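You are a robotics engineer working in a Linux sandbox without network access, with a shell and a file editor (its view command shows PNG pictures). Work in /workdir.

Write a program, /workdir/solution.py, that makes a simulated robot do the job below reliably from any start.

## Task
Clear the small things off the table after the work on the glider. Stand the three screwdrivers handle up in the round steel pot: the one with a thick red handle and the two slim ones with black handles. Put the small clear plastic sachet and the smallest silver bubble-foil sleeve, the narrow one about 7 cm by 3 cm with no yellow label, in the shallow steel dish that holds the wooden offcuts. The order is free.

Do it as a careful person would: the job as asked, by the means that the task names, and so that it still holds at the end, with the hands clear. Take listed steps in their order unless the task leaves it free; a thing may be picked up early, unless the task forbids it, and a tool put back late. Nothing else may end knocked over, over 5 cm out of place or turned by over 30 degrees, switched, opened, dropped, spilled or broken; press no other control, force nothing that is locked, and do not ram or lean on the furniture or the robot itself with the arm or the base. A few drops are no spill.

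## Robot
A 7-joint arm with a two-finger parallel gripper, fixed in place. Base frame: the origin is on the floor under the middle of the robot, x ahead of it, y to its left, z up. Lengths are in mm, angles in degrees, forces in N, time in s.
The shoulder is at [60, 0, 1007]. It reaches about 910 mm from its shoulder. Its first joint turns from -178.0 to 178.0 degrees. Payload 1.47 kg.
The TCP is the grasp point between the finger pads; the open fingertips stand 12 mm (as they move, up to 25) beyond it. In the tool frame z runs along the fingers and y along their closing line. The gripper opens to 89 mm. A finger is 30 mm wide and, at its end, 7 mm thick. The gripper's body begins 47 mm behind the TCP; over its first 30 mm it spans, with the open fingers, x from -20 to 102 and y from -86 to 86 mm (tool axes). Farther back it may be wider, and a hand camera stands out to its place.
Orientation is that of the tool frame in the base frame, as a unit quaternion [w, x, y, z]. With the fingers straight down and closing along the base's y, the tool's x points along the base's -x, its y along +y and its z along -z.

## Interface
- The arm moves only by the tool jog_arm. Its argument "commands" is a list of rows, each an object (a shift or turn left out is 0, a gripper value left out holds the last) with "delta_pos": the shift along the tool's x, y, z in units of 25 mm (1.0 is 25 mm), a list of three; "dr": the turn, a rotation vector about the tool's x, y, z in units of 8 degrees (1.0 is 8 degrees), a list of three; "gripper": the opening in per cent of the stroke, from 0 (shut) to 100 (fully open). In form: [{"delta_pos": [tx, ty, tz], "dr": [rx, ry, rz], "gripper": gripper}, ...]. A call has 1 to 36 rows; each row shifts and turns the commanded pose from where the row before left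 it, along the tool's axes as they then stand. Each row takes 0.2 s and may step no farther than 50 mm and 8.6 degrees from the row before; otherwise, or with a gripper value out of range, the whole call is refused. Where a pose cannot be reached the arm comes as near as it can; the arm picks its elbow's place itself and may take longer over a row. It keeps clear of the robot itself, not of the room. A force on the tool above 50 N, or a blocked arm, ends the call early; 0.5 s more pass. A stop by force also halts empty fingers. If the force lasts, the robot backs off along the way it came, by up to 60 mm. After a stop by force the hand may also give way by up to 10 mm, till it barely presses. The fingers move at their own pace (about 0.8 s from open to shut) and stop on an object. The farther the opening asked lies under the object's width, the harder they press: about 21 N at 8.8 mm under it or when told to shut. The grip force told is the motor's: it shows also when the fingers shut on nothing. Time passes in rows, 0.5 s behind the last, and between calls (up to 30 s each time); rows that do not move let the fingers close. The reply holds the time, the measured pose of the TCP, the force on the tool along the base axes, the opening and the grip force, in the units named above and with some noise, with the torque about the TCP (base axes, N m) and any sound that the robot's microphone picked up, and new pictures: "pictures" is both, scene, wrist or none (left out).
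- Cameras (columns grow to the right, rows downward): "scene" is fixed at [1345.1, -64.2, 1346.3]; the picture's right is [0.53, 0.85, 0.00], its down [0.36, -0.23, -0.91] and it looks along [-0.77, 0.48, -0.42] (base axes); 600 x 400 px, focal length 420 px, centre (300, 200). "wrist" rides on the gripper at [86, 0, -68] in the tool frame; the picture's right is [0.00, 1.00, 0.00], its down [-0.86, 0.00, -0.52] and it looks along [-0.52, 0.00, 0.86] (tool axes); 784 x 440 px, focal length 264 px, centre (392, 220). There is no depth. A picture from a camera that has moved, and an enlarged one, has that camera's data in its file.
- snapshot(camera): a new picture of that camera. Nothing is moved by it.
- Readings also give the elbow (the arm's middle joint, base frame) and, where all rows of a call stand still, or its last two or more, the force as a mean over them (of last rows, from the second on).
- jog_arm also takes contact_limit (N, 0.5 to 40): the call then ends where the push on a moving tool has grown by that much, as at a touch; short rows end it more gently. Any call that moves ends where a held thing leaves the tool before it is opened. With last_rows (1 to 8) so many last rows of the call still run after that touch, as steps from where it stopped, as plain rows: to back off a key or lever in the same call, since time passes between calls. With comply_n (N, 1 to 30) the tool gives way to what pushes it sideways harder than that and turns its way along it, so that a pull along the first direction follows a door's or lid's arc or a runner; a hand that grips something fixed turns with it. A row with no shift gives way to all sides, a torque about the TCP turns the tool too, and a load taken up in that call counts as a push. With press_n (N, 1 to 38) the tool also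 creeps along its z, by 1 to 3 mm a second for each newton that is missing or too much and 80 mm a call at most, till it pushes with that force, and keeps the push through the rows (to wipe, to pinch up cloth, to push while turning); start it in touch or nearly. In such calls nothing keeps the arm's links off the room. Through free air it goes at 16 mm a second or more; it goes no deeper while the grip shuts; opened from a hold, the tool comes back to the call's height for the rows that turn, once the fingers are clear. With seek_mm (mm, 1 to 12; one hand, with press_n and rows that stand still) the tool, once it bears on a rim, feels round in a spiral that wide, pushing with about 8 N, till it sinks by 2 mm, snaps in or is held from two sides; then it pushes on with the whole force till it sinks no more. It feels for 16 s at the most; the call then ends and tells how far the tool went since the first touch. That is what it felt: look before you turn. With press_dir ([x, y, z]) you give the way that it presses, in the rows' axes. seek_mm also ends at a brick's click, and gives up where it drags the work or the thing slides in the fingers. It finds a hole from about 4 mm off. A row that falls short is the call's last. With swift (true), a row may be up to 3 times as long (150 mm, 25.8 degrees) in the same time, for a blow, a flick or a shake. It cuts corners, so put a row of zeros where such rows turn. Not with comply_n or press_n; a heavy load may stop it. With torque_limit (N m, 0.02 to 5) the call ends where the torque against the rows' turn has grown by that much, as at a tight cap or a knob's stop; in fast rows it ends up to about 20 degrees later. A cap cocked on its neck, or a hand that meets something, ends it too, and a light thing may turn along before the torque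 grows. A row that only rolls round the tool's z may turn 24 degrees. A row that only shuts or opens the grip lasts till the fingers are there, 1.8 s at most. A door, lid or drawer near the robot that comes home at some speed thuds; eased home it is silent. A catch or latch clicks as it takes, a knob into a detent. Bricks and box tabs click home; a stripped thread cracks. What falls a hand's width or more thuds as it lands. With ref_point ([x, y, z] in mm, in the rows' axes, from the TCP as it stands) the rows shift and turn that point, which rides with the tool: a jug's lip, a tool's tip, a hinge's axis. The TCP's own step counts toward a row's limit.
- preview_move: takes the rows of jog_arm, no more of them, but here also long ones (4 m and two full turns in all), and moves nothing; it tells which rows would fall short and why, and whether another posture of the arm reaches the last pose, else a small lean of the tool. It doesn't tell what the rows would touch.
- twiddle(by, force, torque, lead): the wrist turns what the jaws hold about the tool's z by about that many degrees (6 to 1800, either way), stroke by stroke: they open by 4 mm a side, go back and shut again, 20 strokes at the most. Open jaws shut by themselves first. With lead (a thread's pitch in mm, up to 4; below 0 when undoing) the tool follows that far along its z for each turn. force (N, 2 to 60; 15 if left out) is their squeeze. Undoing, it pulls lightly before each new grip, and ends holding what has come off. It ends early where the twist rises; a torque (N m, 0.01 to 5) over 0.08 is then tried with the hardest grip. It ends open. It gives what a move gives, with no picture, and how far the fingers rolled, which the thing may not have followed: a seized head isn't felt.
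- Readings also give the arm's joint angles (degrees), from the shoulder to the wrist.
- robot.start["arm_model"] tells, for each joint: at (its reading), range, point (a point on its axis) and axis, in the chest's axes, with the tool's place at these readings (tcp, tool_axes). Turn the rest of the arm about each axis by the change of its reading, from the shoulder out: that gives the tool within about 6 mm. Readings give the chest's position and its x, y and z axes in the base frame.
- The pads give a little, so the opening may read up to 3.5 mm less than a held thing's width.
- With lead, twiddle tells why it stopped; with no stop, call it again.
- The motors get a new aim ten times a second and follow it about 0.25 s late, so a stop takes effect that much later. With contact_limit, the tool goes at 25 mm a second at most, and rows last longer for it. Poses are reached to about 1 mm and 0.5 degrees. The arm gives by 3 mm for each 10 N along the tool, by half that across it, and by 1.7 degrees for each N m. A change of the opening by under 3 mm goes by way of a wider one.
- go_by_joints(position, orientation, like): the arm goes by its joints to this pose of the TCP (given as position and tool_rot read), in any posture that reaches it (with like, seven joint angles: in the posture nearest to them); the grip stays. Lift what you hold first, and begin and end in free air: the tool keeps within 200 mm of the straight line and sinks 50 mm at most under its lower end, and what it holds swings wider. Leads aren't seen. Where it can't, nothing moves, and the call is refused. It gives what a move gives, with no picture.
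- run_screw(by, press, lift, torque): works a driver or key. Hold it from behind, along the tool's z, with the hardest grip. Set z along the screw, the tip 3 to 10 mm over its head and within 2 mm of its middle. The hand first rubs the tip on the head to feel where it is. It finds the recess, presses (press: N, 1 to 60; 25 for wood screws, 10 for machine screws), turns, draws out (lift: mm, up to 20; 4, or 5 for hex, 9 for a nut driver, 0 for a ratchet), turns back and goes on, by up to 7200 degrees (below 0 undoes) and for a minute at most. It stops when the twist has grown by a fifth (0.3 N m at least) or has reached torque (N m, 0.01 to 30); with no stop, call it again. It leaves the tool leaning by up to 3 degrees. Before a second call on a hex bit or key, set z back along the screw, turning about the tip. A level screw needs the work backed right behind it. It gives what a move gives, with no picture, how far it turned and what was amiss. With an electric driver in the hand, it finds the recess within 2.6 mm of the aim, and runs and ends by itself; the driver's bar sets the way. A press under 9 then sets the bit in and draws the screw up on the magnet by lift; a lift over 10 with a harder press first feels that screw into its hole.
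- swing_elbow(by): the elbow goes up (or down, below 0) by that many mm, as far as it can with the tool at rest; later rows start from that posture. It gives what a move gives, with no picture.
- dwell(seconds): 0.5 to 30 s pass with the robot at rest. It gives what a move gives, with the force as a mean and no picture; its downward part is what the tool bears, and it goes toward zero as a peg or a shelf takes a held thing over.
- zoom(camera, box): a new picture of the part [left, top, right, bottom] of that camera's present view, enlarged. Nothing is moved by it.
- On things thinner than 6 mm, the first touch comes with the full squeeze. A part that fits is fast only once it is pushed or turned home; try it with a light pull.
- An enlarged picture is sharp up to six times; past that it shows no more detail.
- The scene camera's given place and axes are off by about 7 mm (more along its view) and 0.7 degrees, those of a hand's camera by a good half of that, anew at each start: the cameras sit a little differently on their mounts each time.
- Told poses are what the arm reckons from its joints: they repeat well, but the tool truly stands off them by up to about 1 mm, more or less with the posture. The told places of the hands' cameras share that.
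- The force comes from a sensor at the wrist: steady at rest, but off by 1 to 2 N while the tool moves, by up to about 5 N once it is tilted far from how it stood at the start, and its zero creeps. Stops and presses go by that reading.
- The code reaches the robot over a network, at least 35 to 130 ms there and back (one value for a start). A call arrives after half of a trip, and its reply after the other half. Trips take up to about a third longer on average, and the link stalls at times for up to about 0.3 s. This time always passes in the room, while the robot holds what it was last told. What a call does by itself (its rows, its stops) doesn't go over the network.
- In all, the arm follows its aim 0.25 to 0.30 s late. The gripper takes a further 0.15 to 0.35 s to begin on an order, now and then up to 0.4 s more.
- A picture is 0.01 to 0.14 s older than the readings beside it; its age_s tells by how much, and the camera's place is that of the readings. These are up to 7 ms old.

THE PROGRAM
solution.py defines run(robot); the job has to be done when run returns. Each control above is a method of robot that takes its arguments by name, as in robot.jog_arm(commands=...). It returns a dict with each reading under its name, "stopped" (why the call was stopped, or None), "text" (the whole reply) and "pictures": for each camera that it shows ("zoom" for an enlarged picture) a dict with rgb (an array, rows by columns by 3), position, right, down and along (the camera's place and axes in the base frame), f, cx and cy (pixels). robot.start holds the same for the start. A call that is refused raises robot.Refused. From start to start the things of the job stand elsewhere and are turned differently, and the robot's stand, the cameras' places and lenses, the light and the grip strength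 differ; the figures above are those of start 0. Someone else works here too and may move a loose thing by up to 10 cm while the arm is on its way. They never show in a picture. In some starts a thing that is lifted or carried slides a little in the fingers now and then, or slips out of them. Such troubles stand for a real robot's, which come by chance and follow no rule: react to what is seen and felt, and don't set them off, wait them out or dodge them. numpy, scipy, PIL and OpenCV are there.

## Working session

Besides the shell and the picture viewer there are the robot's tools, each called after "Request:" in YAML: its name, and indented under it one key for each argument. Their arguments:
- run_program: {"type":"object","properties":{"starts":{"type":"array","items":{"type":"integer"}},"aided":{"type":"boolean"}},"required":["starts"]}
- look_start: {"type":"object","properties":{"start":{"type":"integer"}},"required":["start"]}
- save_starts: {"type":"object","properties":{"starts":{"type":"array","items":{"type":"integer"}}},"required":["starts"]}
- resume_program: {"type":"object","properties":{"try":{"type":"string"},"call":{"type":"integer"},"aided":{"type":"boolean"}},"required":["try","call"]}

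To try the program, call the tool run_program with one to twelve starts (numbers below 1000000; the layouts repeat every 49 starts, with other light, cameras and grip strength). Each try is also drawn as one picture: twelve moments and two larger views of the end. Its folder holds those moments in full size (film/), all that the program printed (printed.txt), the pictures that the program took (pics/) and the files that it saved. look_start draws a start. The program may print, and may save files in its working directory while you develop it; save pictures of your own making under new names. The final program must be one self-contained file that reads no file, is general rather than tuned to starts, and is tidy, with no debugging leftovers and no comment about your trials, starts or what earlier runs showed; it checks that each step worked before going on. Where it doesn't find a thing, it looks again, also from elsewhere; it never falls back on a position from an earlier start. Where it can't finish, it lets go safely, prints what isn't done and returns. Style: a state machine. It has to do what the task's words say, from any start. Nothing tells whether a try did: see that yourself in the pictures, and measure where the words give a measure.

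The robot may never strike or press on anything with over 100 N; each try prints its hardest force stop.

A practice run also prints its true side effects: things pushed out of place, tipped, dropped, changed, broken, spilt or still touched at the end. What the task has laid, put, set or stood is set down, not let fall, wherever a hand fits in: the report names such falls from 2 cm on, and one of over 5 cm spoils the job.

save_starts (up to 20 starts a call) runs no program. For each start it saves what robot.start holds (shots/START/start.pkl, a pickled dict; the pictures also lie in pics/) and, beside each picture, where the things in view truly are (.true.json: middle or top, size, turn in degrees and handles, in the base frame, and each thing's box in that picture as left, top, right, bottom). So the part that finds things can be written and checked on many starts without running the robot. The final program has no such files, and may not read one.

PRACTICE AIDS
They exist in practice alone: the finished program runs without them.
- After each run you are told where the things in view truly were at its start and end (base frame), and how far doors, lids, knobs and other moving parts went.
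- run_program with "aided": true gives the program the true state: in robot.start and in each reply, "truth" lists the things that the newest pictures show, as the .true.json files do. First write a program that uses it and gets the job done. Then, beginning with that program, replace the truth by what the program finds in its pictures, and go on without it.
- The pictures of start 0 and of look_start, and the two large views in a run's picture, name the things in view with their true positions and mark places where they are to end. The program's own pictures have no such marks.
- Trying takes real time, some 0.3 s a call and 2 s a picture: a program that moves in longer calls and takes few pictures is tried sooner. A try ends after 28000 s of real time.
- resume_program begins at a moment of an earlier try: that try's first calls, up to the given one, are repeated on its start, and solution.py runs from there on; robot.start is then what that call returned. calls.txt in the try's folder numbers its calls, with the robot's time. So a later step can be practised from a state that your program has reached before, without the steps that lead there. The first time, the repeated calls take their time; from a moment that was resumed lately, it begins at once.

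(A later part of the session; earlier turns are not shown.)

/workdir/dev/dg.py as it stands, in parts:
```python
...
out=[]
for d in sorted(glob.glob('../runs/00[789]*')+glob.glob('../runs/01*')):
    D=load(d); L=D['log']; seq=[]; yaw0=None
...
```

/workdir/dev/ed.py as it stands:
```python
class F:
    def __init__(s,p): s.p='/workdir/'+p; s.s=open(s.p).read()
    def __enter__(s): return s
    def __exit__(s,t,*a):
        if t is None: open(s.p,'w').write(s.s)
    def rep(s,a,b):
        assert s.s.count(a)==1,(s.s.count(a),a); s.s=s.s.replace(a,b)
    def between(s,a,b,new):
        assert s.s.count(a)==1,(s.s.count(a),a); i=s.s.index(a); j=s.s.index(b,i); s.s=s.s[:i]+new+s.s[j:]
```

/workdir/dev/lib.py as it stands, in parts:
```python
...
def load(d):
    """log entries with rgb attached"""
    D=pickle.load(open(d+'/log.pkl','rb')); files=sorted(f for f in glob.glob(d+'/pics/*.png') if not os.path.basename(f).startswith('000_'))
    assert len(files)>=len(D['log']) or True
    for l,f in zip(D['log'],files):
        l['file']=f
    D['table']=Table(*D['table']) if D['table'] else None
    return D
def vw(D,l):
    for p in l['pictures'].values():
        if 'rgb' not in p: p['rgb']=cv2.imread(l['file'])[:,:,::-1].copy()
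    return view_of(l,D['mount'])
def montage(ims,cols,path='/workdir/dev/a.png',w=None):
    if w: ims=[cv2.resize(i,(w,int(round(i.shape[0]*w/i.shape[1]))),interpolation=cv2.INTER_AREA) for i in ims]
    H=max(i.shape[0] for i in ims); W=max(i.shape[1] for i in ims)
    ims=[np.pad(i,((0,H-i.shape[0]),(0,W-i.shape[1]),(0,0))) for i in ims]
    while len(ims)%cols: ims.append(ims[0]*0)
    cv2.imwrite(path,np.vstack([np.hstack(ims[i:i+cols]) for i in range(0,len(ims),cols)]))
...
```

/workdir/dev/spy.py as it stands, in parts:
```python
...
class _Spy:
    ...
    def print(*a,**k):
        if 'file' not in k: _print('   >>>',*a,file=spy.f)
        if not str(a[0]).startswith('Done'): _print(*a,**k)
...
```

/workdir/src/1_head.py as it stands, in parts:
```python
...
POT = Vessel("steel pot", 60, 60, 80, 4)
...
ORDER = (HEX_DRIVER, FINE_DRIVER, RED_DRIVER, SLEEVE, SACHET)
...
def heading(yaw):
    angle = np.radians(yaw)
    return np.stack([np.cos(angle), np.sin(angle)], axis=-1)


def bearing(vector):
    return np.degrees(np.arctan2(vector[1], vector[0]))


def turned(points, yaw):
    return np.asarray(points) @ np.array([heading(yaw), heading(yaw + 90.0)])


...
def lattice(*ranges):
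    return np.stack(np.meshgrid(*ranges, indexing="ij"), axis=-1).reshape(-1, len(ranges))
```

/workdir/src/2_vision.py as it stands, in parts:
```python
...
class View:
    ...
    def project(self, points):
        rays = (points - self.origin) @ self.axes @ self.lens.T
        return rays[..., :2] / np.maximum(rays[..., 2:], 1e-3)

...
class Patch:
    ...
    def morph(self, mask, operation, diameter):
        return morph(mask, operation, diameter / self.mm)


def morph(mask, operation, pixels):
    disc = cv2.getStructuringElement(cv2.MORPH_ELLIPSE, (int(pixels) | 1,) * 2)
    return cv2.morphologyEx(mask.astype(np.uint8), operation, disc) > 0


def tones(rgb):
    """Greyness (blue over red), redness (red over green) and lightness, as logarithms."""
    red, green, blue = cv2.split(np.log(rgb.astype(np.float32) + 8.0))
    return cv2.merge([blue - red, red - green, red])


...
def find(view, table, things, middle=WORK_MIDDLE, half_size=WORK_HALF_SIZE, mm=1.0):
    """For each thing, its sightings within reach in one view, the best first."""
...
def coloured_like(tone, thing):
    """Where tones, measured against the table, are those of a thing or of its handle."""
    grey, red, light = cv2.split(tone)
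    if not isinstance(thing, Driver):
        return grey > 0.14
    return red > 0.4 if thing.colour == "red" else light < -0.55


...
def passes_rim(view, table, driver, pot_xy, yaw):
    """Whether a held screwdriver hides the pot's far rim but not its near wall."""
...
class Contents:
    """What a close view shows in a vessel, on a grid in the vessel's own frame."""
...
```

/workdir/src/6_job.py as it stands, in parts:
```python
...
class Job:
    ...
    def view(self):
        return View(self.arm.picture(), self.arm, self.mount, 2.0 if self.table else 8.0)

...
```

Request:
run_program:
  starts: [30,33,35,49,51,52,55,58,60,61,67,75]
  aided: true

```text
start 30: the program ran to its end; ended at 347 s after 223 calls; force stops 0; side effects: none; picture: runs/015_start30/film.png
truly, at the start (base frame, mm): hex driver middle [519.0, 476.0, 804.0], turned -151.0 degrees; brush pot middle [595.0, 229.0, 840.0], turned 87.0 degrees; foam model stand middle [691.0, 674.0, 943.0], turned -45.0 degrees; precision screwdriver middle [715.0, 186.0, 804.0], turned 102.0 degrees; flat screwdriver middle [237.0, 287.0, 809.0], turned -37.0 degrees; padded propeller sleeve middle [258.0, 600.0, 804.0], turned -54.0 degrees; parts dish middle [325.0, 382.0, 809.0], turned -45.0 degrees; small spares sachet middle [185.0, 445.0, 802.0], turned -67.0 degrees; balsa offcut middle [337.0, 350.0, 810.0], turned -65.0 degrees; balsa offcut middle [322.0, 382.0, 810.0], turned -95.0 degrees; balsa offcut middle [307.0, 414.0, 810.0], turned -125.0 degrees; starboard aileron middle [711.0, 488.0, 1086.0], turned to 5.5 degrees (shut -18.0, open 18.0); port aileron middle [489.0, 714.0, 1086.0], turned to 0.0 degrees (shut -18.0, open 18.0); carbon glider wing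 middle [614.0, 615.0, 1095.0], turned -45.0 degrees
truly, at the end (base frame, mm): hex driver middle [598.0, 222.0, 854.0], turned -25.0 degrees; brush pot middle [595.0, 229.0, 840.0], turned 87.0 degrees; foam model stand middle [691.0, 674.0, 943.0], turned -45.0 degrees; precision screwdriver middle [605.0, 231.0, 858.0], turned -31.0 degrees; flat screwdriver middle [596.0, 216.0, 873.0], turned -55.0 degrees; padded propeller sleeve middle [353.0, 390.0, 808.0], turned 113.0 degrees; parts dish middle [326.0, 383.0, 809.0], turned -45.0 degrees; small spares sachet middle [285.0, 398.0, 806.0], turned -116.0 degrees; balsa offcut middle [338.0, 351.0, 810.0], turned -65.0 degrees; balsa offcut middle [323.0, 383.0, 810.0], turned -95.0 degrees; balsa offcut middle [308.0, 414.0, 810.0], turned -125.0 degrees; port aileron middle [489.0, 714.0, 1086.0], turned to 0.0 degrees (shut -18.0, open 18.0); carbon glider wing middle [614.0, 615.0, 1095.0], turned -45.0 degrees
truly, parts that move: starboard aileron turns from -18 (shut) to 18 (open) degrees: 5.5 at the start, 5.5 to 5.5 on the way, 5.5 at the end; port aileron turns from -18 (shut) to 18 (open) degrees: 0 at the start, 0 to 0 on the way, 0 at the end; checker test button slides from 0 (shut) to 2 (open) mm: -0 at the start, -0 to -0 on the way, -0 at the end; servo tester knob turns from -70 (shut) to 70 (open) degrees: 0 at the start, 0 to 0 on the way, 0 at the end
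grasp: the steel-capped black screwdriver no longer shows in its place

start 33: the program ran to its end; ended at 313 s after 211 calls; force stops 0; side effects: none; picture: runs/015_start33/film.png
truly, at the start (base frame, mm): hex driver middle [589.0, 476.0, 804.0], turned -151.0 degrees; brush pot middle [689.0, 175.0, 840.0], turned 88.0 degrees; foam model stand middle [761.0, 674.0, 943.0], turned -45.0 degrees; precision screwdriver middle [470.0, 4.0, 804.0], turned -62.0 degrees; flat screwdriver middle [366.0, 127.0, 809.0], turned 135.0 degrees; padded propeller sleeve middle [437.0, 504.0, 804.0], turned 124.0 degrees; parts dish middle [396.0, 382.0, 809.0], turned -45.0 degrees; small spares sachet middle [224.0, 394.0, 802.0], turned 86.0 degrees; balsa offcut middle [393.0, 382.0, 810.0], turned -95.0 degrees; balsa offcut middle [408.0, 350.0, 810.0], turned -65.0 degrees; balsa offcut middle [378.0, 414.0, 810.0], turned -125.0 degrees
truly, at the end (base frame, mm): hex driver middle [692.0, 166.0, 854.0], turned -20.0 degrees; brush pot middle [689.0, 175.0, 840.0], turned 88.0 degrees; foam model stand middle [761.0, 674.0, 943.0], turned -45.0 degrees; precision screwdriver middle [699.0, 177.0, 858.0], turned -29.0 degrees; flat screwdriver middle [690.0, 162.0, 873.0], turned -54.0 degrees; padded propeller sleeve middle [425.0, 384.0, 808.0], turned 118.0 degrees; parts dish middle [397.0, 383.0, 809.0], turned -45.0 degrees; small spares sachet middle [354.0, 392.0, 806.0], turned 77.0 degrees; balsa offcut middle [409.0, 351.0, 810.0], turned -65.0 degrees; balsa offcut middle [393.0, 382.0, 810.0], turned -93.0 degrees; balsa offcut middle [379.0, 414.0, 810.0], turned -125.0 degrees
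truly, parts that move: starboard aileron turns from -18 (shut) to 18 (open) degrees: 5.5 at the start, 5.5 to 5.5 on the way, 5.5 at the end; checker test button slides from 0 (shut) to 2 (open) mm: -0 at the start, -0 to -0 on the way, -0 at the end; port aileron turns from -18 (shut) to 18 (open) degrees: 0 at the start, 0 to 0 on the way, 0 at the end
stand: stopped in row 25: the held thing left the tool; the commanded pose is now the measured one

start 35: the program ran to its end; ended at 315 s after 206 calls; force stops 0; side effects: prop sleeve tipped; picture: runs/015_start35/film.png
truly, at the start (base frame, mm): hex driver middle [554.0, 441.0, 804.0], turned -151.0 degrees; brush pot middle [667.0, 156.0, 840.0], turned -151.0 degrees; foam model stand middle [726.0, 638.0, 943.0], turned -45.0 degrees; precision screwdriver middle [599.0, 43.0, 804.0], turned -115.0 degrees; flat screwdriver middle [453.0, 40.0, 809.0], turned -26.0 degrees; padded propeller sleeve middle [295.0, 525.0, 804.0], turned 37.0 degrees; parts dish middle [360.0, 347.0, 809.0], turned -45.0 degrees; balsa offcut middle [373.0, 315.0, 810.0], turned -65.0 degrees; balsa offcut middle [358.0, 347.0, 810.0], turned -95.0 degrees; balsa offcut middle [343.0, 378.0, 810.0], turned -125.0 degrees
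truly, at the end (base frame, mm): hex driver middle [675.0, 145.0, 857.0], turned -29.0 degrees; brush pot middle [667.0, 156.0, 840.0], turned -151.0 degrees; foam model stand middle [726.0, 638.0, 943.0], turned -45.0 degrees; precision screwdriver middle [665.0, 146.0, 858.0], turned -60.0 degrees; flat screwdriver middle [671.0, 151.0, 875.0], turned -55.0 degrees; padded propeller sleeve middle [391.0, 346.0, 808.0], turned 156.0 degrees; parts dish middle [361.0, 347.0, 809.0], turned -45.0 degrees; small spares sachet middle [318.0, 355.0, 806.0], turned 77.0 degrees; balsa offcut middle [373.0, 316.0, 810.0], turned -65.0 degrees; balsa offcut middle [358.0, 347.0, 810.0], turned -95.0 degrees; balsa offcut middle [343.0, 379.0, 810.0], turned -125.0 degrees; port aileron middle [524.0, 679.0, 1086.0], turned to 0.0 degrees (shut -18.0, open 18.0); carbon glider wing middle [650.0, 579.0, 1095.0], turned -45.0 degrees
truly, parts that move: port aileron turns from -18 (shut) to 18 (open) degrees: 0 at the start, 0 to 0 on the way, 0 at the end; starboard aileron turns from -18 (shut) to 18 (open) degrees: 5.5 at the start, 5.5 to 5.5 on the way, 5.5 at the end; checker test button slides from 0 (shut) to 2 (open) mm: -0 at the start, -0 to -0 on the way, -0 at the end; servo tester knob turns from -70 (shut) to 70 (open) degrees: 0 at the start, 0 to 0 on the way, 0 at the end
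lay: stopped in row 12: the held thing left the tool; the commanded pose is now the measured one

start 49: the program ran to its end; ended at 362 s after 233 calls; force stops 0; side effects: none; picture: runs/015_start49/film.png
truly, at the start (base frame, mm): hex driver middle [589.0, 476.0, 804.0], turned -151.0 degrees; brush pot middle [650.0, 234.0, 840.0], turned 22.0 degrees; foam model stand middle [761.0, 674.0, 943.0], turned -45.0 degrees; precision screwdriver middle [588.0, -24.0, 804.0], turned 39.0 degrees; flat screwdriver middle [487.0, 70.0, 809.0], turned 88.0 degrees; padded propeller sleeve middle [280.0, 583.0, 804.0], turned 69.0 degrees; parts dish middle [396.0, 382.0, 809.0], turned -45.0 degrees; balsa offcut middle [408.0, 350.0, 810.0], turned -65.0 degrees; balsa offcut middle [393.0, 382.0, 810.0], turned -95.0 degrees; balsa offcut middle [378.0, 414.0, 810.0], turned -125.0 degrees
truly, at the end (base frame, mm): hex driver middle [654.0, 227.0, 854.0], turned -11.0 degrees; brush pot middle [650.0, 234.0, 840.0], turned 22.0 degrees; foam model stand middle [761.0, 674.0, 943.0], turned -45.0 degrees; precision screwdriver middle [659.0, 238.0, 858.0], turned -18.0 degrees; flat screwdriver middle [653.0, 222.0, 874.0], turned -44.0 degrees; padded propeller sleeve middle [425.0, 393.0, 808.0], turned 117.0 degrees; parts dish middle [397.0, 389.0, 809.0], turned -45.0 degrees; small spares sachet middle [361.0, 399.0, 806.0], turned -110.0 degrees; balsa offcut middle [409.0, 356.0, 810.0], turned -65.0 degrees; balsa offcut middle [396.0, 388.0, 810.0], turned -88.0 degrees; balsa offcut middle [380.0, 420.0, 810.0], turned -125.0 degrees
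truly, parts that move: starboard aileron turns from -18 (shut) to 18 (open) degrees: 5.5 at the start, 5.5 to 5.5 on the way, 5.5 at the end; checker test button slides from 0 (shut) to 2 (open) mm: -0 at the start, -0 to -0 on the way, -0 at the end; port aileron turns from -18 (shut) to 18 (open) degrees: 0 at the start, 0 to 0 on the way, 0 at the end; servo tester knob turns from -70 (shut) to 70 (open) degrees: 0 at the start, 0 to 0 on the way, 0 at the end
grasp: the steel-capped black screwdriver no longer shows in its place

start 51: the program ran to its end; ended at 789 s after 477 calls; force stops 0; side effects: none; picture: runs/015_start51/film.png
truly, at the start (base frame, mm): hex driver middle [654.0, -80.0, 804.0], turned 164.0 degrees; brush pot middle [536.0, -282.0, 840.0], turned 4.0 degrees; foam model stand middle [915.0, -63.0, 943.0], turned -90.0 degrees; precision screwdriver middle [595.0, -476.0, 804.0], turned -137.0 degrees; flat screwdriver middle [377.0, -329.0, 809.0], turned 35.0 degrees; padded propeller sleeve middle [458.0, 176.0, 804.0], turned -54.0 degrees; parts dish middle [450.0, -10.0, 809.0], turned -90.0 degrees; small spares sachet middle [364.0, 198.0, 802.0], turned 68.0 degrees; balsa offcut middle [460.0, 25.0, 810.0], turned -170.0 degrees; balsa offcut middle [448.0, -8.0, 810.0], turned -140.0 degrees; balsa offcut middle [436.0, -41.0, 810.0], turned -110.0 degrees; port aileron middle [801.0, 109.0, 1086.0], turned to 0.0 degrees (shut -18.0, open 18.0)
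truly, at the end (base frame, mm): hex driver middle [534.0, -293.0, 856.0], turned -68.0 degrees; brush pot middle [536.0, -282.0, 840.0], turned 4.0 degrees; foam model stand middle [915.0, -63.0, 943.0], turned -90.0 degrees; precision screwdriver middle [539.0, -286.0, 860.0], turned -114.0 degrees; flat screwdriver middle [525.0, -288.0, 873.0], turned -129.0 degrees; padded propeller sleeve middle [474.0, -21.0, 808.0], turned 65.0 degrees; parts dish middle [451.0, -4.0, 809.0], turned -91.0 degrees; small spares sachet middle [426.0, 27.0, 806.0], turned 30.0 degrees; balsa offcut middle [451.0, -5.0, 810.0], turned -131.0 degrees; balsa offcut middle [436.0, -35.0, 810.0], turned -111.0 degrees; balsa offcut middle [462.0, 31.0, 810.0], turned -171.0 degrees; port aileron middle [801.0, 109.0, 1086.0], turned to 0.0 degrees (shut -18.0, open 18.0); carbon glider wing middle [819.0, -50.0, 1095.0], turned -90.0 degrees; starboard aileron middle [798.0, -209.0, 1086.0], turned to 5.5 degrees (shut -18.0, open 18.0); padded wing sleeve middle [716.0, -24.0, 806.0], turned -90.0 degrees; padded tail sleeve middle [735.0, 112.0, 805.0], turned -90.0 degrees
truly, parts that move: port aileron turns from -18 (shut) to 18 (open) degrees: 0 at the start, 0 to 0 on the way, 0 at the end; servo tester knob turns from -70 (shut) to 70 (open) degrees: 0 at the start, 0 to 0 on the way, 0 at the end; starboard aileron turns from -18 (shut) to 18 (open) degrees: 5.5 at the start, 5.5 to 5.5 on the way, 5.5 at the end; checker test button slides from 0 (shut) to 2 (open) mm: -0 at the start, -0 to -0 on the way, -0 at the end; battery checker bay contact slides from 0 (shut) to 2 (open) mm: -0 at the start, -0 to -0 on the way, -0 at the end
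stand: the handle does not pass through the pot's mouth
stand: the handle does not pass through the pot's mouth
grasp: the all-black screwdriver no longer shows in its place
stand: stopped in row 14: the held thing left the tool; the commanded pose is now the measured one
stand: the handle does not pass through the pot's mouth
stand: stopped in row 8: the held thing left the tool; the commanded pose is now the measured one
stand: the handle does not pass through the pot's mouth
stand: the handle does not pass through the pot's mouth

start 52: the program ran to its end; ended at 344 s after 213 calls; force stops 0; side effects: none; picture: runs/015_start52/film.png
truly, at the start (base frame, mm): hex driver middle [625.0, 441.0, 804.0], turned -151.0 degrees; brush pot middle [561.0, 220.0, 840.0], turned 177.0 degrees; foam model stand middle [797.0, 638.0, 943.0], turned -45.0 degrees; precision screwdriver middle [812.0, 38.0, 804.0], turned -77.0 degrees; flat screwdriver middle [648.0, -30.0, 809.0], turned 127.0 degrees; padded propeller sleeve middle [360.0, 528.0, 804.0], turned 69.0 degrees; parts dish middle [431.0, 347.0, 809.0], turned -45.0 degrees; small spares sachet middle [296.0, 369.0, 802.0], turned 99.0 degrees; balsa offcut middle [443.0, 315.0, 810.0], turned -65.0 degrees; balsa offcut middle [428.0, 347.0, 810.0], turned -95.0 degrees; balsa offcut middle [414.0, 378.0, 810.0], turned -125.0 degrees
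truly, at the end (base frame, mm): hex driver middle [560.0, 212.0, 854.0], turned -42.0 degrees; brush pot middle [561.0, 220.0, 840.0], turned 177.0 degrees; foam model stand middle [797.0, 638.0, 943.0], turned -45.0 degrees; precision screwdriver middle [570.0, 220.0, 858.0], turned -42.0 degrees; flat screwdriver middle [565.0, 216.0, 875.0], turned -44.0 degrees; padded propeller sleeve middle [460.0, 351.0, 808.0], turned 119.0 degrees; parts dish middle [432.0, 349.0, 809.0], turned -45.0 degrees; small spares sachet middle [389.0, 357.0, 806.0], turned 84.0 degrees; balsa offcut middle [444.0, 317.0, 810.0], turned -65.0 degrees; balsa offcut middle [430.0, 349.0, 810.0], turned -94.0 degrees; balsa offcut middle [414.0, 381.0, 810.0], turned -125.0 degrees
truly, parts that move: starboard aileron turns from -18 (shut) to 18 (open) degrees: 5.5 at the start, 5.5 to 5.5 on the way, 5.5 at the end; checker test button slides from 0 (shut) to 2 (open) mm: -0 at the start, -0 to -0 on the way, -0 at the end; charger mode dial turns from -35 (shut) to 35 (open) degrees: -35 at the start, -35 to -35 on the way, -35 at the end; port aileron turns from -18 (shut) to 18 (open) degrees: 0 at the start, 0 to 0 on the way, 0 at the end

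start 55: the program ran to its end; ended at 306 s after 186 calls; force stops 0; side effects: none; picture: runs/015_start55/film.png
truly, at the start (base frame, mm): hex driver middle [654.0, -30.0, 804.0], turned 164.0 degrees; brush pot middle [526.0, -188.0, 840.0], turned -36.0 degrees; foam model stand middle [915.0, -13.0, 943.0], turned -90.0 degrees; precision screwdriver middle [385.0, -522.0, 804.0], turned 114.0 degrees; flat screwdriver middle [271.0, -103.0, 809.0], turned 48.0 degrees; padded propeller sleeve middle [542.0, 209.0, 804.0], turned -45.0 degrees; parts dish middle [450.0, 40.0, 809.0], turned -90.0 degrees; small spares sachet middle [388.0, 264.0, 802.0], turned -98.0 degrees
truly, at the end (base frame, mm): hex driver middle [521.0, -194.0, 854.0], turned -83.0 degrees; brush pot middle [526.0, -188.0, 840.0], turned -36.0 degrees; foam model stand middle [915.0, -13.0, 943.0], turned -90.0 degrees; precision screwdriver middle [533.0, -195.0, 858.0], turned -89.0 degrees; flat screwdriver middle [526.0, -194.0, 875.0], turned -91.0 degrees; padded propeller sleeve middle [475.0, 21.0, 808.0], turned 68.0 degrees; parts dish middle [452.0, 40.0, 809.0], turned -90.0 degrees; small spares sachet middle [434.0, 74.0, 806.0], turned -140.0 degrees; balsa offcut middle [449.0, 42.0, 810.0], turned -140.0 degrees; balsa offcut middle [461.0, 75.0, 810.0], turned -170.0 degrees; balsa offcut middle [438.0, 9.0, 810.0], turned -110.0 degrees; port aileron middle [801.0, 159.0, 1086.0], turned to 0.0 degrees (shut -18.0, open 18.0); carbon glider wing middle [819.0, 0.0, 1095.0], turned -90.0 degrees; starboard aileron middle [798.0, -159.0, 1086.0], turned to 5.5 degrees (shut -18.0, open 18.0); padded wing sleeve middle [716.0, 26.0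, 806.0], turned -90.0 degrees; padded tail sleeve middle [735.0, 162.0, 805.0], turned -90.0 degrees
truly, parts that move: starboard aileron turns from -18 (shut) to 18 (open) degrees: 5.5 at the start, 5.5 to 5.5 on the way, 5.5 at the end; port aileron turns from -18 (shut) to 18 (open) degrees: 0 at the start, 0 to 0 on the way, 0 at the end; servo tester knob turns from -70 (shut) to 70 (open) degrees: 0 at the start, 0 to 0 on the way, 0 at the end; checker test button slides from 0 (shut) to 2 (open) mm: -0 at the start, -0 to -0 on the way, -0 at the end; charger mode dial turns from -35 (shut) to 35 (open) degrees: -35 at the start, -35 to -35 on the way, -35 at the end; battery safe lid turns from 0 (shut) to 108 (open) degrees: -0 at the start, -0 to -0 on the way, -0 at the end

start 58: the program ran to its end; ended at 414 s after 264 calls; force stops 0; side effects: none; picture: runs/015_start58/film.png
truly, at the start (base frame, mm): hex driver middle [519.0, 476.0, 804.0], turned -151.0 degrees; brush pot middle [643.0, 207.0, 840.0], turned -52.0 degrees; foam model stand middle [691.0, 674.0, 943.0], turned -45.0 degrees; precision screwdriver middle [673.0, 126.0, 804.0], turned -136.0 degrees; flat screwdriver middle [481.0, 57.0, 809.0], turned 34.0 degrees; padded propeller sleeve middle [242.0, 591.0, 804.0], turned -107.0 degrees; parts dish middle [325.0, 382.0, 809.0], turned -45.0 degrees; small spares sachet middle [135.0, 446.0, 802.0], turned -9.0 degrees; balsa offcut middle [337.0, 350.0, 810.0], turned -65.0 degrees; balsa offcut middle [322.0, 382.0, 810.0], turned -95.0 degrees; balsa offcut middle [307.0, 414.0, 810.0], turned -125.0 degrees
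truly, at the end (base frame, mm): hex driver middle [644.0, 199.0, 854.0], turned -36.0 degrees; brush pot middle [643.0, 207.0, 840.0], turned -52.0 degrees; foam model stand middle [691.0, 674.0, 943.0], turned -45.0 degrees; precision screwdriver middle [654.0, 207.0, 858.0], turned -42.0 degrees; flat screwdriver middle [648.0, 203.0, 875.0], turned -40.0 degrees; padded propeller sleeve middle [351.0, 392.0, 808.0], turned 113.0 degrees; parts dish middle [325.0, 388.0, 809.0], turned -45.0 degrees; small spares sachet middle [285.0, 390.0, 806.0], turned 76.0 degrees; balsa offcut middle [332.0, 352.0, 810.0], turned -55.0 degrees; balsa offcut middle [325.0, 387.0, 810.0], turned -83.0 degrees; balsa offcut middle [307.0, 419.0, 810.0], turned -125.0 degrees; port aileron middle [489.0, 714.0, 1086.0], turned to 0.0 degrees (shut -18.0, open 18.0); carbon glider wing middle [614.0, 615.0, 1095.0], turned -45.0 degrees
truly, parts that move: port aileron turns from -18 (shut) to 18 (open) degrees: 0 at the start, 0 to 0 on the way, 0 at the end; starboard aileron turns from -18 (shut) to 18 (open) degrees: 5.5 at the start, 5.5 to 5.5 on the way, 5.5 at the end; checker test button slides from 0 (shut) to 2 (open) mm: -0 at the start, -0 to -0 on the way, -0 at the end; charger mode dial turns from -35 (shut) to 35 (open) degrees: -35 at the start, -35 to -35 on the way, -35 at the end; second folding propeller half turns from 0 (shut) to 85 (open) degrees: -0 at the start, -0 to -0 on the way, -0 at the end
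grasp: the all-black screwdriver no longer shows in its place
stand: the handle does not pass through the pot's mouth

start 60: the program ran to its end; ended at 488 s after 317 calls; force stops 0; side effects: none; picture: runs/015_start60/film.png
truly, at the start (base frame, mm): hex driver middle [554.0, 441.0, 804.0], turned -151.0 degrees; brush pot middle [627.0, 209.0, 840.0], turned -55.0 degrees; foam model stand middle [726.0, 638.0, 943.0], turned -45.0 degrees; precision screwdriver middle [391.0, 139.0, 804.0], turned -161.0 degrees; flat screwdriver middle [620.0, -51.0, 809.0], turned -42.0 degrees; padded propeller sleeve middle [259.0, 576.0, 804.0], turned 162.0 degrees; parts dish middle [360.0, 347.0, 809.0], turned -45.0 degrees; small spares sachet middle [116.0, 409.0, 802.0], turned -121.0 degrees; balsa offcut middle [373.0, 315.0, 810.0], turned -65.0 degrees
truly, at the end (base frame, mm): hex driver middle [642.0, 206.0, 859.0], turned 6.0 degrees; brush pot middle [627.0, 209.0, 840.0], turned -55.0 degrees; foam model stand middle [726.0, 638.0, 943.0], turned -45.0 degrees; precision screwdriver middle [624.0, 200.0, 858.0], turned -66.0 degrees; flat screwdriver middle [636.0, 201.0, 873.0], turned -51.0 degrees; padded propeller sleeve middle [386.0, 351.0, 808.0], turned 113.0 degrees; parts dish middle [361.0, 347.0, 809.0], turned -45.0 degrees; small spares sachet middle [325.0, 358.0, 806.0], turned -102.0 degrees; balsa offcut middle [373.0, 315.0, 810.0], turned -65.0 degrees; balsa offcut middle [358.0, 347.0, 810.0], turned -94.0 degrees; balsa offcut middle [343.0, 379.0, 810.0], turned -125.0 degrees; port aileron middle [524.0, 679.0, 1086.0], turned to 0.0 degrees (shut -18.0, open 18.0); carbon glider wing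 middle [650.0, 579.0, 1095.0], turned -45.0 degrees
truly, parts that move: port aileron turns from -18 (shut) to 18 (open) degrees: 0 at the start, 0 to 0 on the way, 0 at the end; starboard aileron turns from -18 (shut) to 18 (open) degrees: 5.5 at the start, 5.5 to 5.5 on the way, 5.5 at the end; checker test button slides from 0 (shut) to 2 (open) mm: -0 at the start, -0 to -0 on the way, -0 at the end; charger mode dial turns from -35 (shut) to 35 (open) degrees: -35 at the start, -35 to -35 on the way, -35 at the end; charger current dial turns from -35 (shut) to 35 (open) degrees: -35 at the start, -35 to -35 on the way, -35 at the end; second folding propeller half turns from 0 (shut) to 85 (open) degrees: -0 at the start, -0 to -0 on the way, -0 at the end; servo tester knob turns from -70 (shut) to 70 (open) degrees: 0 at the start, 0 to 0 on the way, 0 at the end
stand: stopped in row 9: the held thing left the tool; the commanded pose is now the measured one
stand: stopped in row 19: the held thing left the tool; the commanded pose is now the measured one
approach: the red screwdriver no longer shows in its place
stand: the tip does not rest on the pot's floor

start 61: the program ran to its end; ended at 488 s after 307 calls; force stops 0; side effects: none; picture: runs/015_start61/film.png
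truly, at the start (base frame, mm): hex driver middle [519.0, 476.0, 804.0], turned -151.0 degrees; brush pot middle [614.0, 201.0, 840.0], turned 11.0 degrees; foam model stand middle [691.0, 673.0, 943.0], turned -45.0 degrees; precision screwdriver middle [474.0, -28.0, 804.0], turned 137.0 degrees; flat screwdriver middle [471.0, 126.0, 809.0], turned 58.0 degrees; padded propeller sleeve middle [198.0, 546.0, 804.0], turned 56.0 degrees; parts dish middle [325.0, 382.0, 809.0], turned -45.0 degrees; small spares sachet middle [65.0, 370.0, 802.0], turned 43.0 degrees; balsa offcut middle [308.0, 414.0, 810.0], turned -125.0 degrees; balsa offcut middle [322.0, 382.0, 810.0], turned -95.0 degrees; balsa offcut middle [337.0, 350.0, 810.0], turned -65.0 degrees
truly, at the end (base frame, mm): hex driver middle [628.0, 194.0, 859.0], turned -4.0 degrees; brush pot middle [614.0, 201.0, 840.0], turned 10.0 degrees; foam model stand middle [691.0, 673.0, 943.0], turned -45.0 degrees; precision screwdriver middle [619.0, 194.0, 857.0], turned -73.0 degrees; flat screwdriver middle [609.0, 189.0, 873.0], turned -80.0 degrees; padded propeller sleeve middle [352.0, 381.0, 808.0], turned 111.0 degrees; parts dish middle [324.0, 383.0, 809.0], turned -46.0 degrees; small spares sachet middle [281.0, 390.0, 806.0], turned 77.0 degrees; balsa offcut middle [335.0, 351.0, 810.0], turned -64.0 degrees; balsa offcut middle [321.0, 383.0, 810.0], turned -96.0 degrees; balsa offcut middle [306.0, 415.0, 810.0], turned -126.0 degrees; port aileron middle [489.0, 714.0, 1086.0], turned to 0.0 degrees (shut -18.0, open 18.0); carbon glider wing middle [614.0, 614.0, 1095.0], turned -45.0 degrees
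truly, parts that move: port aileron turns from -18 (shut) to 18 (open) degrees: 0 at the start, 0 to 0 on the way, 0 at the end; starboard aileron turns from -18 (shut) to 18 (open) degrees: 5.5 at the start, 5.5 to 5.5 on the way, 5.5 at the end; checker test button slides from 0 (shut) to 2 (open) mm: -0 at the start, -0 to -0 on the way, -0 at the end
grasp: the all-black screwdriver no longer shows in its place
grasp: the all-black screwdriver slipped out
grasp: stopped in row 6: the held thing left the tool; the commanded pose is now the measured one
grasp: the red screwdriver slipped out
stand: stopped in row 15: the held thing left the tool; the commanded pose is now the measured one

start 67: the program ran to its end; ended at 461 s after 299 calls; force stops 0; side effects: none; picture: runs/015_start67/film.png
truly, at the start (base frame, mm): hex driver middle [654.0, -80.0, 804.0], turned 164.0 degrees; brush pot middle [528.0, -274.0, 840.0], turned -8.0 degrees; foam model stand middle [915.0, -62.0, 943.0], turned -90.0 degrees; precision screwdriver middle [604.0, -479.0, 804.0], turned 24.0 degrees; flat screwdriver middle [300.0, -159.0, 809.0], turned 103.0 degrees; padded propeller sleeve middle [452.0, 134.0, 804.0], turned -59.0 degrees; parts dish middle [450.0, -10.0, 809.0], turned -90.0 degrees; small spares sachet middle [233.0, 83.0, 802.0], turned 174.0 degrees; balsa offcut middle [460.0, 25.0, 810.0], turned -170.0 degrees; balsa offcut middle [448.0, -8.0, 810.0], turned -140.0 degrees; balsa offcut middle [436.0, -41.0, 810.0], turned -110.0 degrees; port aileron middle [801.0, 109.0, 1086.0], turned to 0.0 degrees (shut -18.0, open 18.0)
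truly, at the end (base frame, mm): hex driver middle [533.0, -288.0, 858.0], turned -52.0 degrees; brush pot middle [528.0, -274.0, 840.0], turned -8.0 degrees; foam model stand middle [915.0, -62.0, 943.0], turned -90.0 degrees; precision screwdriver middle [521.0, -281.0, 858.0], turned -95.0 degrees; flat screwdriver middle [529.0, -281.0, 875.0], turned -94.0 degrees; padded propeller sleeve middle [471.0, -31.0, 808.0], turned 67.0 degrees; parts dish middle [450.0, -10.0, 809.0], turned -90.0 degrees; small spares sachet middle [431.0, 28.0, 806.0], turned -166.0 degrees; balsa offcut middle [436.0, -41.0, 810.0], turned -108.0 degrees; balsa offcut middle [448.0, -8.0, 810.0], turned -140.0 degrees; balsa offcut middle [460.0, 25.0, 810.0], turned -170.0 degrees
truly, parts that move: port aileron turns from -18 (shut) to 18 (open) degrees: 0 at the start, 0 to 0 on the way, 0 at the end; servo tester knob turns from -70 (shut) to 70 (open) degrees: 0 at the start, 0 to 0 on the way, 0 at the end; starboard aileron turns from -18 (shut) to 18 (open) degrees: 5.5 at the start, 5.5 to 5.5 on the way, 5.5 at the end; checker test button slides from 0 (shut) to 2 (open) mm: -0 at the start, -0 to -0 on the way, -0 at the end
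stand: stopped in row 11: the held thing left the tool; the commanded pose is now the measured one
stand: stopped in row 8: the held thing left the tool; the commanded pose is now the measured one
stand: stopped in row 22: the held thing left the tool; the commanded pose is now the measured one

start 75: the program ran to its end; ended at 435 s after 305 calls; force stops 0; side effects: none; picture: runs/015_start75/film.png
truly, at the start (base frame, mm): hex driver middle [625.0, 441.0, 804.0], turned -151.0 degrees; brush pot middle [683.0, 248.0, 840.0], turned -79.0 degrees; foam model stand middle [797.0, 638.0, 943.0], turned -45.0 degrees; precision screwdriver middle [680.0, -35.0, 804.0], turned -17.0 degrees; flat screwdriver middle [359.0, 167.0, 809.0], turned -165.0 degrees; padded propeller sleeve middle [290.0, 511.0, 804.0], turned -9.0 degrees; parts dish middle [431.0, 347.0, 809.0], turned -45.0 degrees; small spares sachet middle [209.0, 372.0, 802.0], turned -27.0 degrees; balsa offcut middle [414.0, 378.0, 810.0], turned -125.0 degrees; balsa offcut middle [428.0, 347.0, 810.0], turned -95.0 degrees; balsa offcut middle [443.0, 315.0, 810.0], turned -65.0 degrees
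truly, at the end (base frame, mm): hex driver middle [697.0, 240.0, 859.0], turned -11.0 degrees; brush pot middle [683.0, 248.0, 840.0], turned -79.0 degrees; foam model stand middle [797.0, 638.0, 943.0], turned -45.0 degrees; precision screwdriver middle [688.0, 242.0, 858.0], turned -72.0 degrees; flat screwdriver middle [679.0, 230.0, 877.0], turned -88.0 degrees; padded propeller sleeve middle [461.0, 354.0, 808.0], turned 110.0 degrees; parts dish middle [435.0, 349.0, 809.0], turned -44.0 degrees; small spares sachet middle [394.0, 363.0, 806.0], turned -125.0 degrees; balsa offcut middle [444.0, 314.0, 810.0], turned -49.0 degrees; balsa offcut middle [430.0, 349.0, 810.0], turned -102.0 degrees; balsa offcut middle [417.0, 381.0, 810.0], turned -124.0 degrees
truly, parts that move: starboard aileron turns from -18 (shut) to 18 (open) degrees: 5.5 at the start, 5.5 to 5.5 on the way, 5.5 at the end; checker test button slides from 0 (shut) to 2 (open) mm: -0 at the start, -0 to -0 on the way, -0 at the end; port aileron turns from -18 (shut) to 18 (open) degrees: 0 at the start, 0 to 0 on the way, 0 at the end; servo tester knob turns from -70 (shut) to 70 (open) degrees: 0 at the start, 0 to 0 on the way, 0 at the end
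grasp: the steel-capped black screwdriver no longer shows in its place
The steel-capped black screwdriver does not show in the steel pot; looking for it.
The steel-capped black screwdriver is not where it was seen; looking again.
```

```bash
cd /workdir/dev; t(){ grep -B$3 -A$4 -E "$2" ../runs/015_start$1/trace.txt | sed -E 's/q \[[^]]*\]//; s/ +/ /g' | cut -c1-170; }; t 35 'lay>travel.*left' 4 4; t 51 '>>> stand: the handle' 2 0 | grep -v '^--'| grep -v '>>>'; t 58 '>>> stand: the handle' 2 0; t 60 '>>> stand: the tip' 4 0; t 75 'does not show in' 12 0
```

```text
138 t219 grasp>shift>move [288.8 519.8 826.0 51.0 0.0] o 41.0 g 0.0 F [0.7 0.3 0.5] 
139 PIC grasp>view 
140 t220 grasp>grip [288.9 519.8 825.9 51.0 0.0] o 24.6 g 8.1 F [0.6 0.3 0.3] 
141 t222 grasp>shift>move [288.7 520.2 855.9 51.0 0.0] o 24.6 g 7.9 F [0.6 -0.1 0.4] HELD [2 3 -2] tilt 1/0
143 t228 lay>travel [370.8 381.0 860.9 116.8 -0.2] o 21.1 g 0.1 F [1.2 -0.8 0.8] stopped in row 12: the held thing left the tool; the commanded pose is now the measured o
 >>> lay: stopped in row 12: the held thing left the tool; the commanded pose is now the measured one
144 t229 recover>grip [370.6 382.1 860.1 117.1 -0.1] o 41.3 g 0.1 F [0.7 0.4 0.4] 
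145 t231 recover>shift>move [369.5 382.0 900.6 117.1 0.0] o 41.3 g 0.0 F [0.5 -0.4 0.6] 
147 t235 locate>seek>inspect>go_over>travel [319.3 324.2 1014.0 51.5 25.0] o 60.5 g 0.1 F [0.5 0.0 -0.1] 
52 t88 stand>feel [533.2 -271.7 915.8 79.2 -40.5] o 8.8 g 27.9 F [-0.2 -0.5 0.4] TOUCH HELD [0 -0 0] tilt 80/80
53 PIC stand>view HELD [0 -0 0] tilt 80/80
83 t143 stand>feel [533.0 -272.1 918.3 79.2 -40.3] o 8.8 g 28.2 F [-0.6 0.1 0.9] TOUCH HELD [1 0 2] tilt 81/80
84 PIC stand>view HELD [1 0 2] tilt 81/80
181 t298 stand>feel [532.6 -271.9 919.3 79.2 -34.7] o 8.8 g 28.1 F [-0.2 -0.2 0.7] TOUCH HELD [0 0 0] tilt 80/80
182 PIC stand>view HELD [0 0 0] tilt 80/80
237 t391 stand>feel [533.3 -272.0 917.6 79.2 -39.9] o 8.4 g 28.2 F [-0.6 -0.4 0.4] TOUCH HELD [-0 0 2] tilt 82/80
238 PIC stand>view HELD [-0 0 2] tilt 82/80
325 t540 stand>feel [543.0 -273.6 917.9 79.3 -39.8] o 8.4 g 27.2 F [-0.1 0.0 1.2] TOUCH HELD [1 -0 -1] tilt 80/80
326 PIC stand>view HELD [1 -0 -1] tilt 80/80
73 t112 stand>feel [633.1 211.3 915.3 129.5 -40.1] o 8.9 g 27.6 F [0.4 -0.3 0.9] TOUCH HELD [-1 1 0] tilt 80/80
74 PIC stand>view HELD [-1 1 0] tilt 80/80
 >>> stand: the handle does not pass through the pot's mouth
215 t327 stand>move [610.4 226.6 1092.1 130.2 -50.3] o 17.9 g 25.9 F [-0.3 -0.3 0.2] HELD [-1 0 5] tilt 92/90
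216 t331 stand>feel [609.5 227.2 1006.0 130.2 -50.3] o 17.9 g 26.2 F [-0.1 -0.5 0.0] HELD [-1 0 4] tilt 92/90
217 PIC stand>view HELD [-1 0 4] tilt 92/90
218 t333 stand>feel [609.7 227.7 997.3 130.1 -50.1] o 17.9 g 25.7 F [-0.2 -0.5 -0.4] TOUCH MOVED precision screwdriver [-3 -2 1] tilt 67 HELD [-1 0 4] tilt 92/90
 >>> stand: the tip does not rest on the pot's floor
121 t185 stand>move [666.2 272.7 1050.5 131.8 -50.1] o 8.4 g 27.8 F [0.9 3.4 0.1] HELD [0 0 -0] tilt 90/90
122 t189 stand>feel [665.7 272.9 974.3 131.8 -50.1] o 8.4 g 28.1 F [0.7 3.5 0.2] HELD [-0 0 0] tilt 90/90
123 PIC stand>view HELD [-0 0 0] tilt 90/90
124 t192 stand>feel [665.4 273.2 927.4 131.8 -49.6] o 8.4 g 27.9 F [0.4 3.1 0.2] HELD [-1 1 1] tilt 90/90
125 t194 stand>feel [678.6 258.7 927.1 131.8 -39.6] o 8.4 g 27.9 F [0.4 3.0 -0.2] HELD [-0 0 0] tilt 80/80
126 t197 stand>feel [679.2 258.3 917.7 131.3 -39.9] o 8.4 g 27.7 F [0.5 2.9 1.1] TOUCH HELD [-0 0 -0] tilt 80/80
127 PIC stand>view HELD [-0 0 -0] tilt 80/80
128 t199 stand>grip [679.2 258.3 917.7 131.3 -39.9] o 22.5 g 0.1 F [0.5 2.9 0.2] 
129 t201 stand>shift>move [653.2 287.0 963.8 131.3 -39.8] o 22.5 g 0.0 F [0.4 2.7 0.1] 
131 t207 verify>seek>inspect>go_over>travel [580.9 206.6 1014.8 22.0 25.0] o 60.3 g 0.1 F [-0.9 0.5 1.6] 
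132 PIC verify>seek>inspect>view 
133 PIC verify>seek>inspect>close_view 
 >>> The steel-capped black screwdriver does not show in the steel pot; looking for it.
```

```bash
cd /workdir/dev; cat > k.py <<'EOF'
from lib import *
ims=[]
for st,n in((51,53),(51,326),(58,74)):
    D=load(f'../runs/015_start{st}'); l=[l for l in D['log'] if l['n']==n][0]; v=vw(D,l); T=D['table']
    th=[t for t in ORDER if t.name==l['thing']][0]; pot=l['places'][POT.name][0]; yaw=bearing(v.tool_axes[:,1])+90
    m=morph(coloured_like(tones(v.rgb) - T.tone, th), cv2.MORPH_OPEN, 5)
    im=cv2.resize(v.rgb[:,:,::-1],None,fx=2,fy=2); cs,_=cv2.findContours(m.astype('u1'),1,1); cv2.polylines(im,[c*2 for c in cs],True,(0,0,255))
    aside = (v.tcp[:2] - pot) @ heading(yaw + 90.0) + np.arange(-3.0, 4.0)
    for al,h in((-30,np.arange(-3,4)),(30,np.arange(-6,-1))):
        loc=lattice([al],aside,T.z+80+h)
        for p in v.project(np.c_[pot+turned(loc[:,:2],yaw),loc[:,2]]): cv2.circle(im,(int(p[0]*2),int(p[1]*2)),1,(0,255,0))
    ims.append(im[100:700,560:1000])
D=load('../runs/015_start75')
for l in [l for l in D['log'] if 'verify' in l['where'] and 'close' in l['where']][:3]: ims.append(cv2.imread(l['file'])[:,170:610])
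montage(ims,3)
EOF
python3 k.py
```

```text
(no output)
```

View /workdir/dev/a.png

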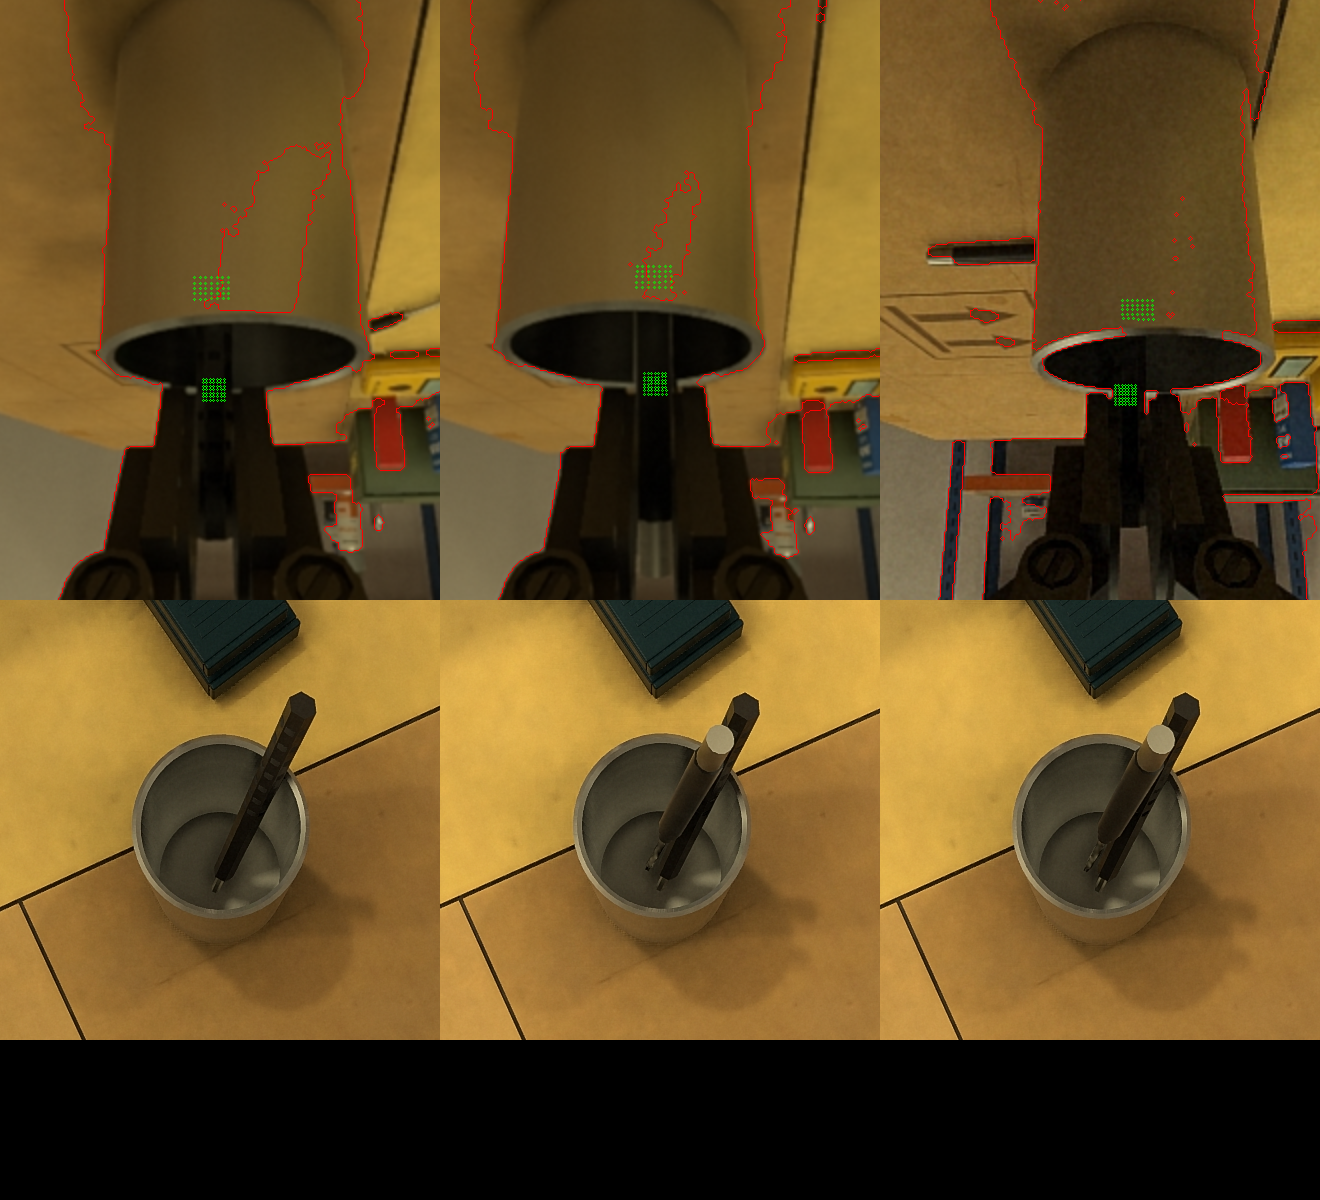

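```bash
cd /workdir; cat > /tmp/e.py <<'EOF'
import sys; sys.path.insert(0,'dev')
from ed import F
with F('src/2_vision.py') as f:
    f.between('def passes_rim','class Contents','''def passes_rim(view, table, driver, pot_xy, yaw):
    """Whether a held screwdriver hides the pot's far rim but not its near wall."""

    def sample(image, along, asides, heights):
        local = lattice([along], asides, table.z + POT.height + heights)
        pixels = view.project(np.c_[pot_xy + turned(local[:, :2], yaw), local[:, 2]])
        return ndimage.map_coordinates(image, pixels.T[::-1], order=0).reshape(len(asides), -1)

    rim, wall = np.arange(-3.0, 4.0, 0.25), np.arange(-6.0, -1.0, 0.25)
    tone = tones(view.rgb)
    tone -= [np.median(sample(part, POT.width / 2, np.arange(-20.0, 21.0), wall))
             for part in cv2.split(tone)]
    handle = morph(coloured_like(tone, driver), cv2.MORPH_OPEN, 5)
    middle = (view.tcp[:2] - pot_xy) @ heading(yaw + 90.0) + np.arange(-3.0, 4.0)
    return (sample(handle, -POT.width / 2, middle, rim).all(axis=1).any()
            and not sample(handle, POT.width / 2, middle, wall).all(axis=1).any())


''')
EOF
python3 /tmp/e.py; grep -n "class Contents" src/2_vision.py; cd dev; cat > pc.py <<'EOF'
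from lib import *
import lib
rows=[]
for d in sorted(glob.glob('../runs/00[789]*')+glob.glob('../runs/01[015]*')):
    D=load(d); T=D['table']; L=D['log']; o=d.split('/')[-1].replace('_start','s')+' '
    for a,l in zip(L,L[1:]):
        if l['where']=='stand>view' and a['where']=='stand>view':
            v=vw(D,l); th=[t for t in ORDER if t.name==l['thing']][0]; pot=l['places'][POT.name][0]; yaw=bearing(v.tool_axes[:,1])+90
            ok=[]
            for k in (0.4,0.6,0.8,1,1.3,1.6,2):
                lib.coloured_like=lambda tone,thing: tone[...,1]>0.4*k if thing.colour=='red' else tone[...,2]<-0.55*k
                ok.append(int(lib.passes_rim(v,T,th,pot,yaw)))
            rows.append(th.name[0]+''.join(map(str,ok)))
print(sorted(Counter(rows).items()))
EOF
python3 pc.py
```

```text
435:class Contents:
[('a0000000', 8), ('a1111110', 6), ('a1111111', 54), ('r0000000', 6), ('r1000000', 1), ('r1111110', 17), ('r1111111', 38), ('s0000000', 4), ('s1111000', 1), ('s1111110', 8), ('s1111111', 52)]
```

```bash
cd /workdir/dev; cat > pg.py <<'EOF'
from lib import *
def sizes(b,a):
    out=[]
    for new in ((b.light-a.light<-0.35)|(b.red-a.red>.35),(abs(b.light-a.light)>0.35)|(b.red-a.red>.35),(abs(b.light-a.light)>0.25)|(b.red-a.red>.35)):
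        _,lb,st,_=cv2.connectedComponentsWithStats(morph(new,cv2.MORPH_OPEN,6).astype('u1')); s=st[1:,4]*.25
        out+=[s.max(initial=0),s.sum()]
    return out
pos=[];neg=[]
for d in sorted(glob.glob('../runs/00[789]*')+glob.glob('../runs/01[015]*')):
    D=load(d); T=D['table']; prev=None
    for l in D['log']:
        if 'close' in l['where'] and 'screwdriver' in l['thing'] and POT.name in l['places']:
            v=vw(D,l); xy=l['places'][POT.name][0]
            if abs(v.project(np.r_[xy,880])[0]-v.rgb.shape[1]/2)>40: continue
            f=find(v,T,[POT],xy,75,0.5)[POT]
            if not f: continue
            C=Contents(v,T,POT,f[0]); n=len(l['done'])+('verify' in l['where'])
            if prev: (pos if n>prev[1] else neg).append(sizes(C,prev[0])+[int(d.split('start')[-1])])
            prev=C,n
pos=np.array(pos);neg=np.array(neg); print(len(pos),len(neg)); print(np.sort(pos,0)[:5]); print(neg[np.argsort(neg[:,4])][-5:])
EOF
python3 pg.py
```

```text
114 1
[[ 26.   50.5  65.5 152.   70.8 171.2   9. ]
 [ 56.   86.5 104.  154.5 109.2 202.8   9. ]
 [233.  266.  233.  266.  301.  456.8   9. ]
 [256.8 305.2 256.8 305.2 344.  493.8  10. ]
 [270.8 375.2 270.8 375.2 351.5 519.2  10. ]]
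[[ 0.  0.  0.  0.  0.  0. 75.]]
```

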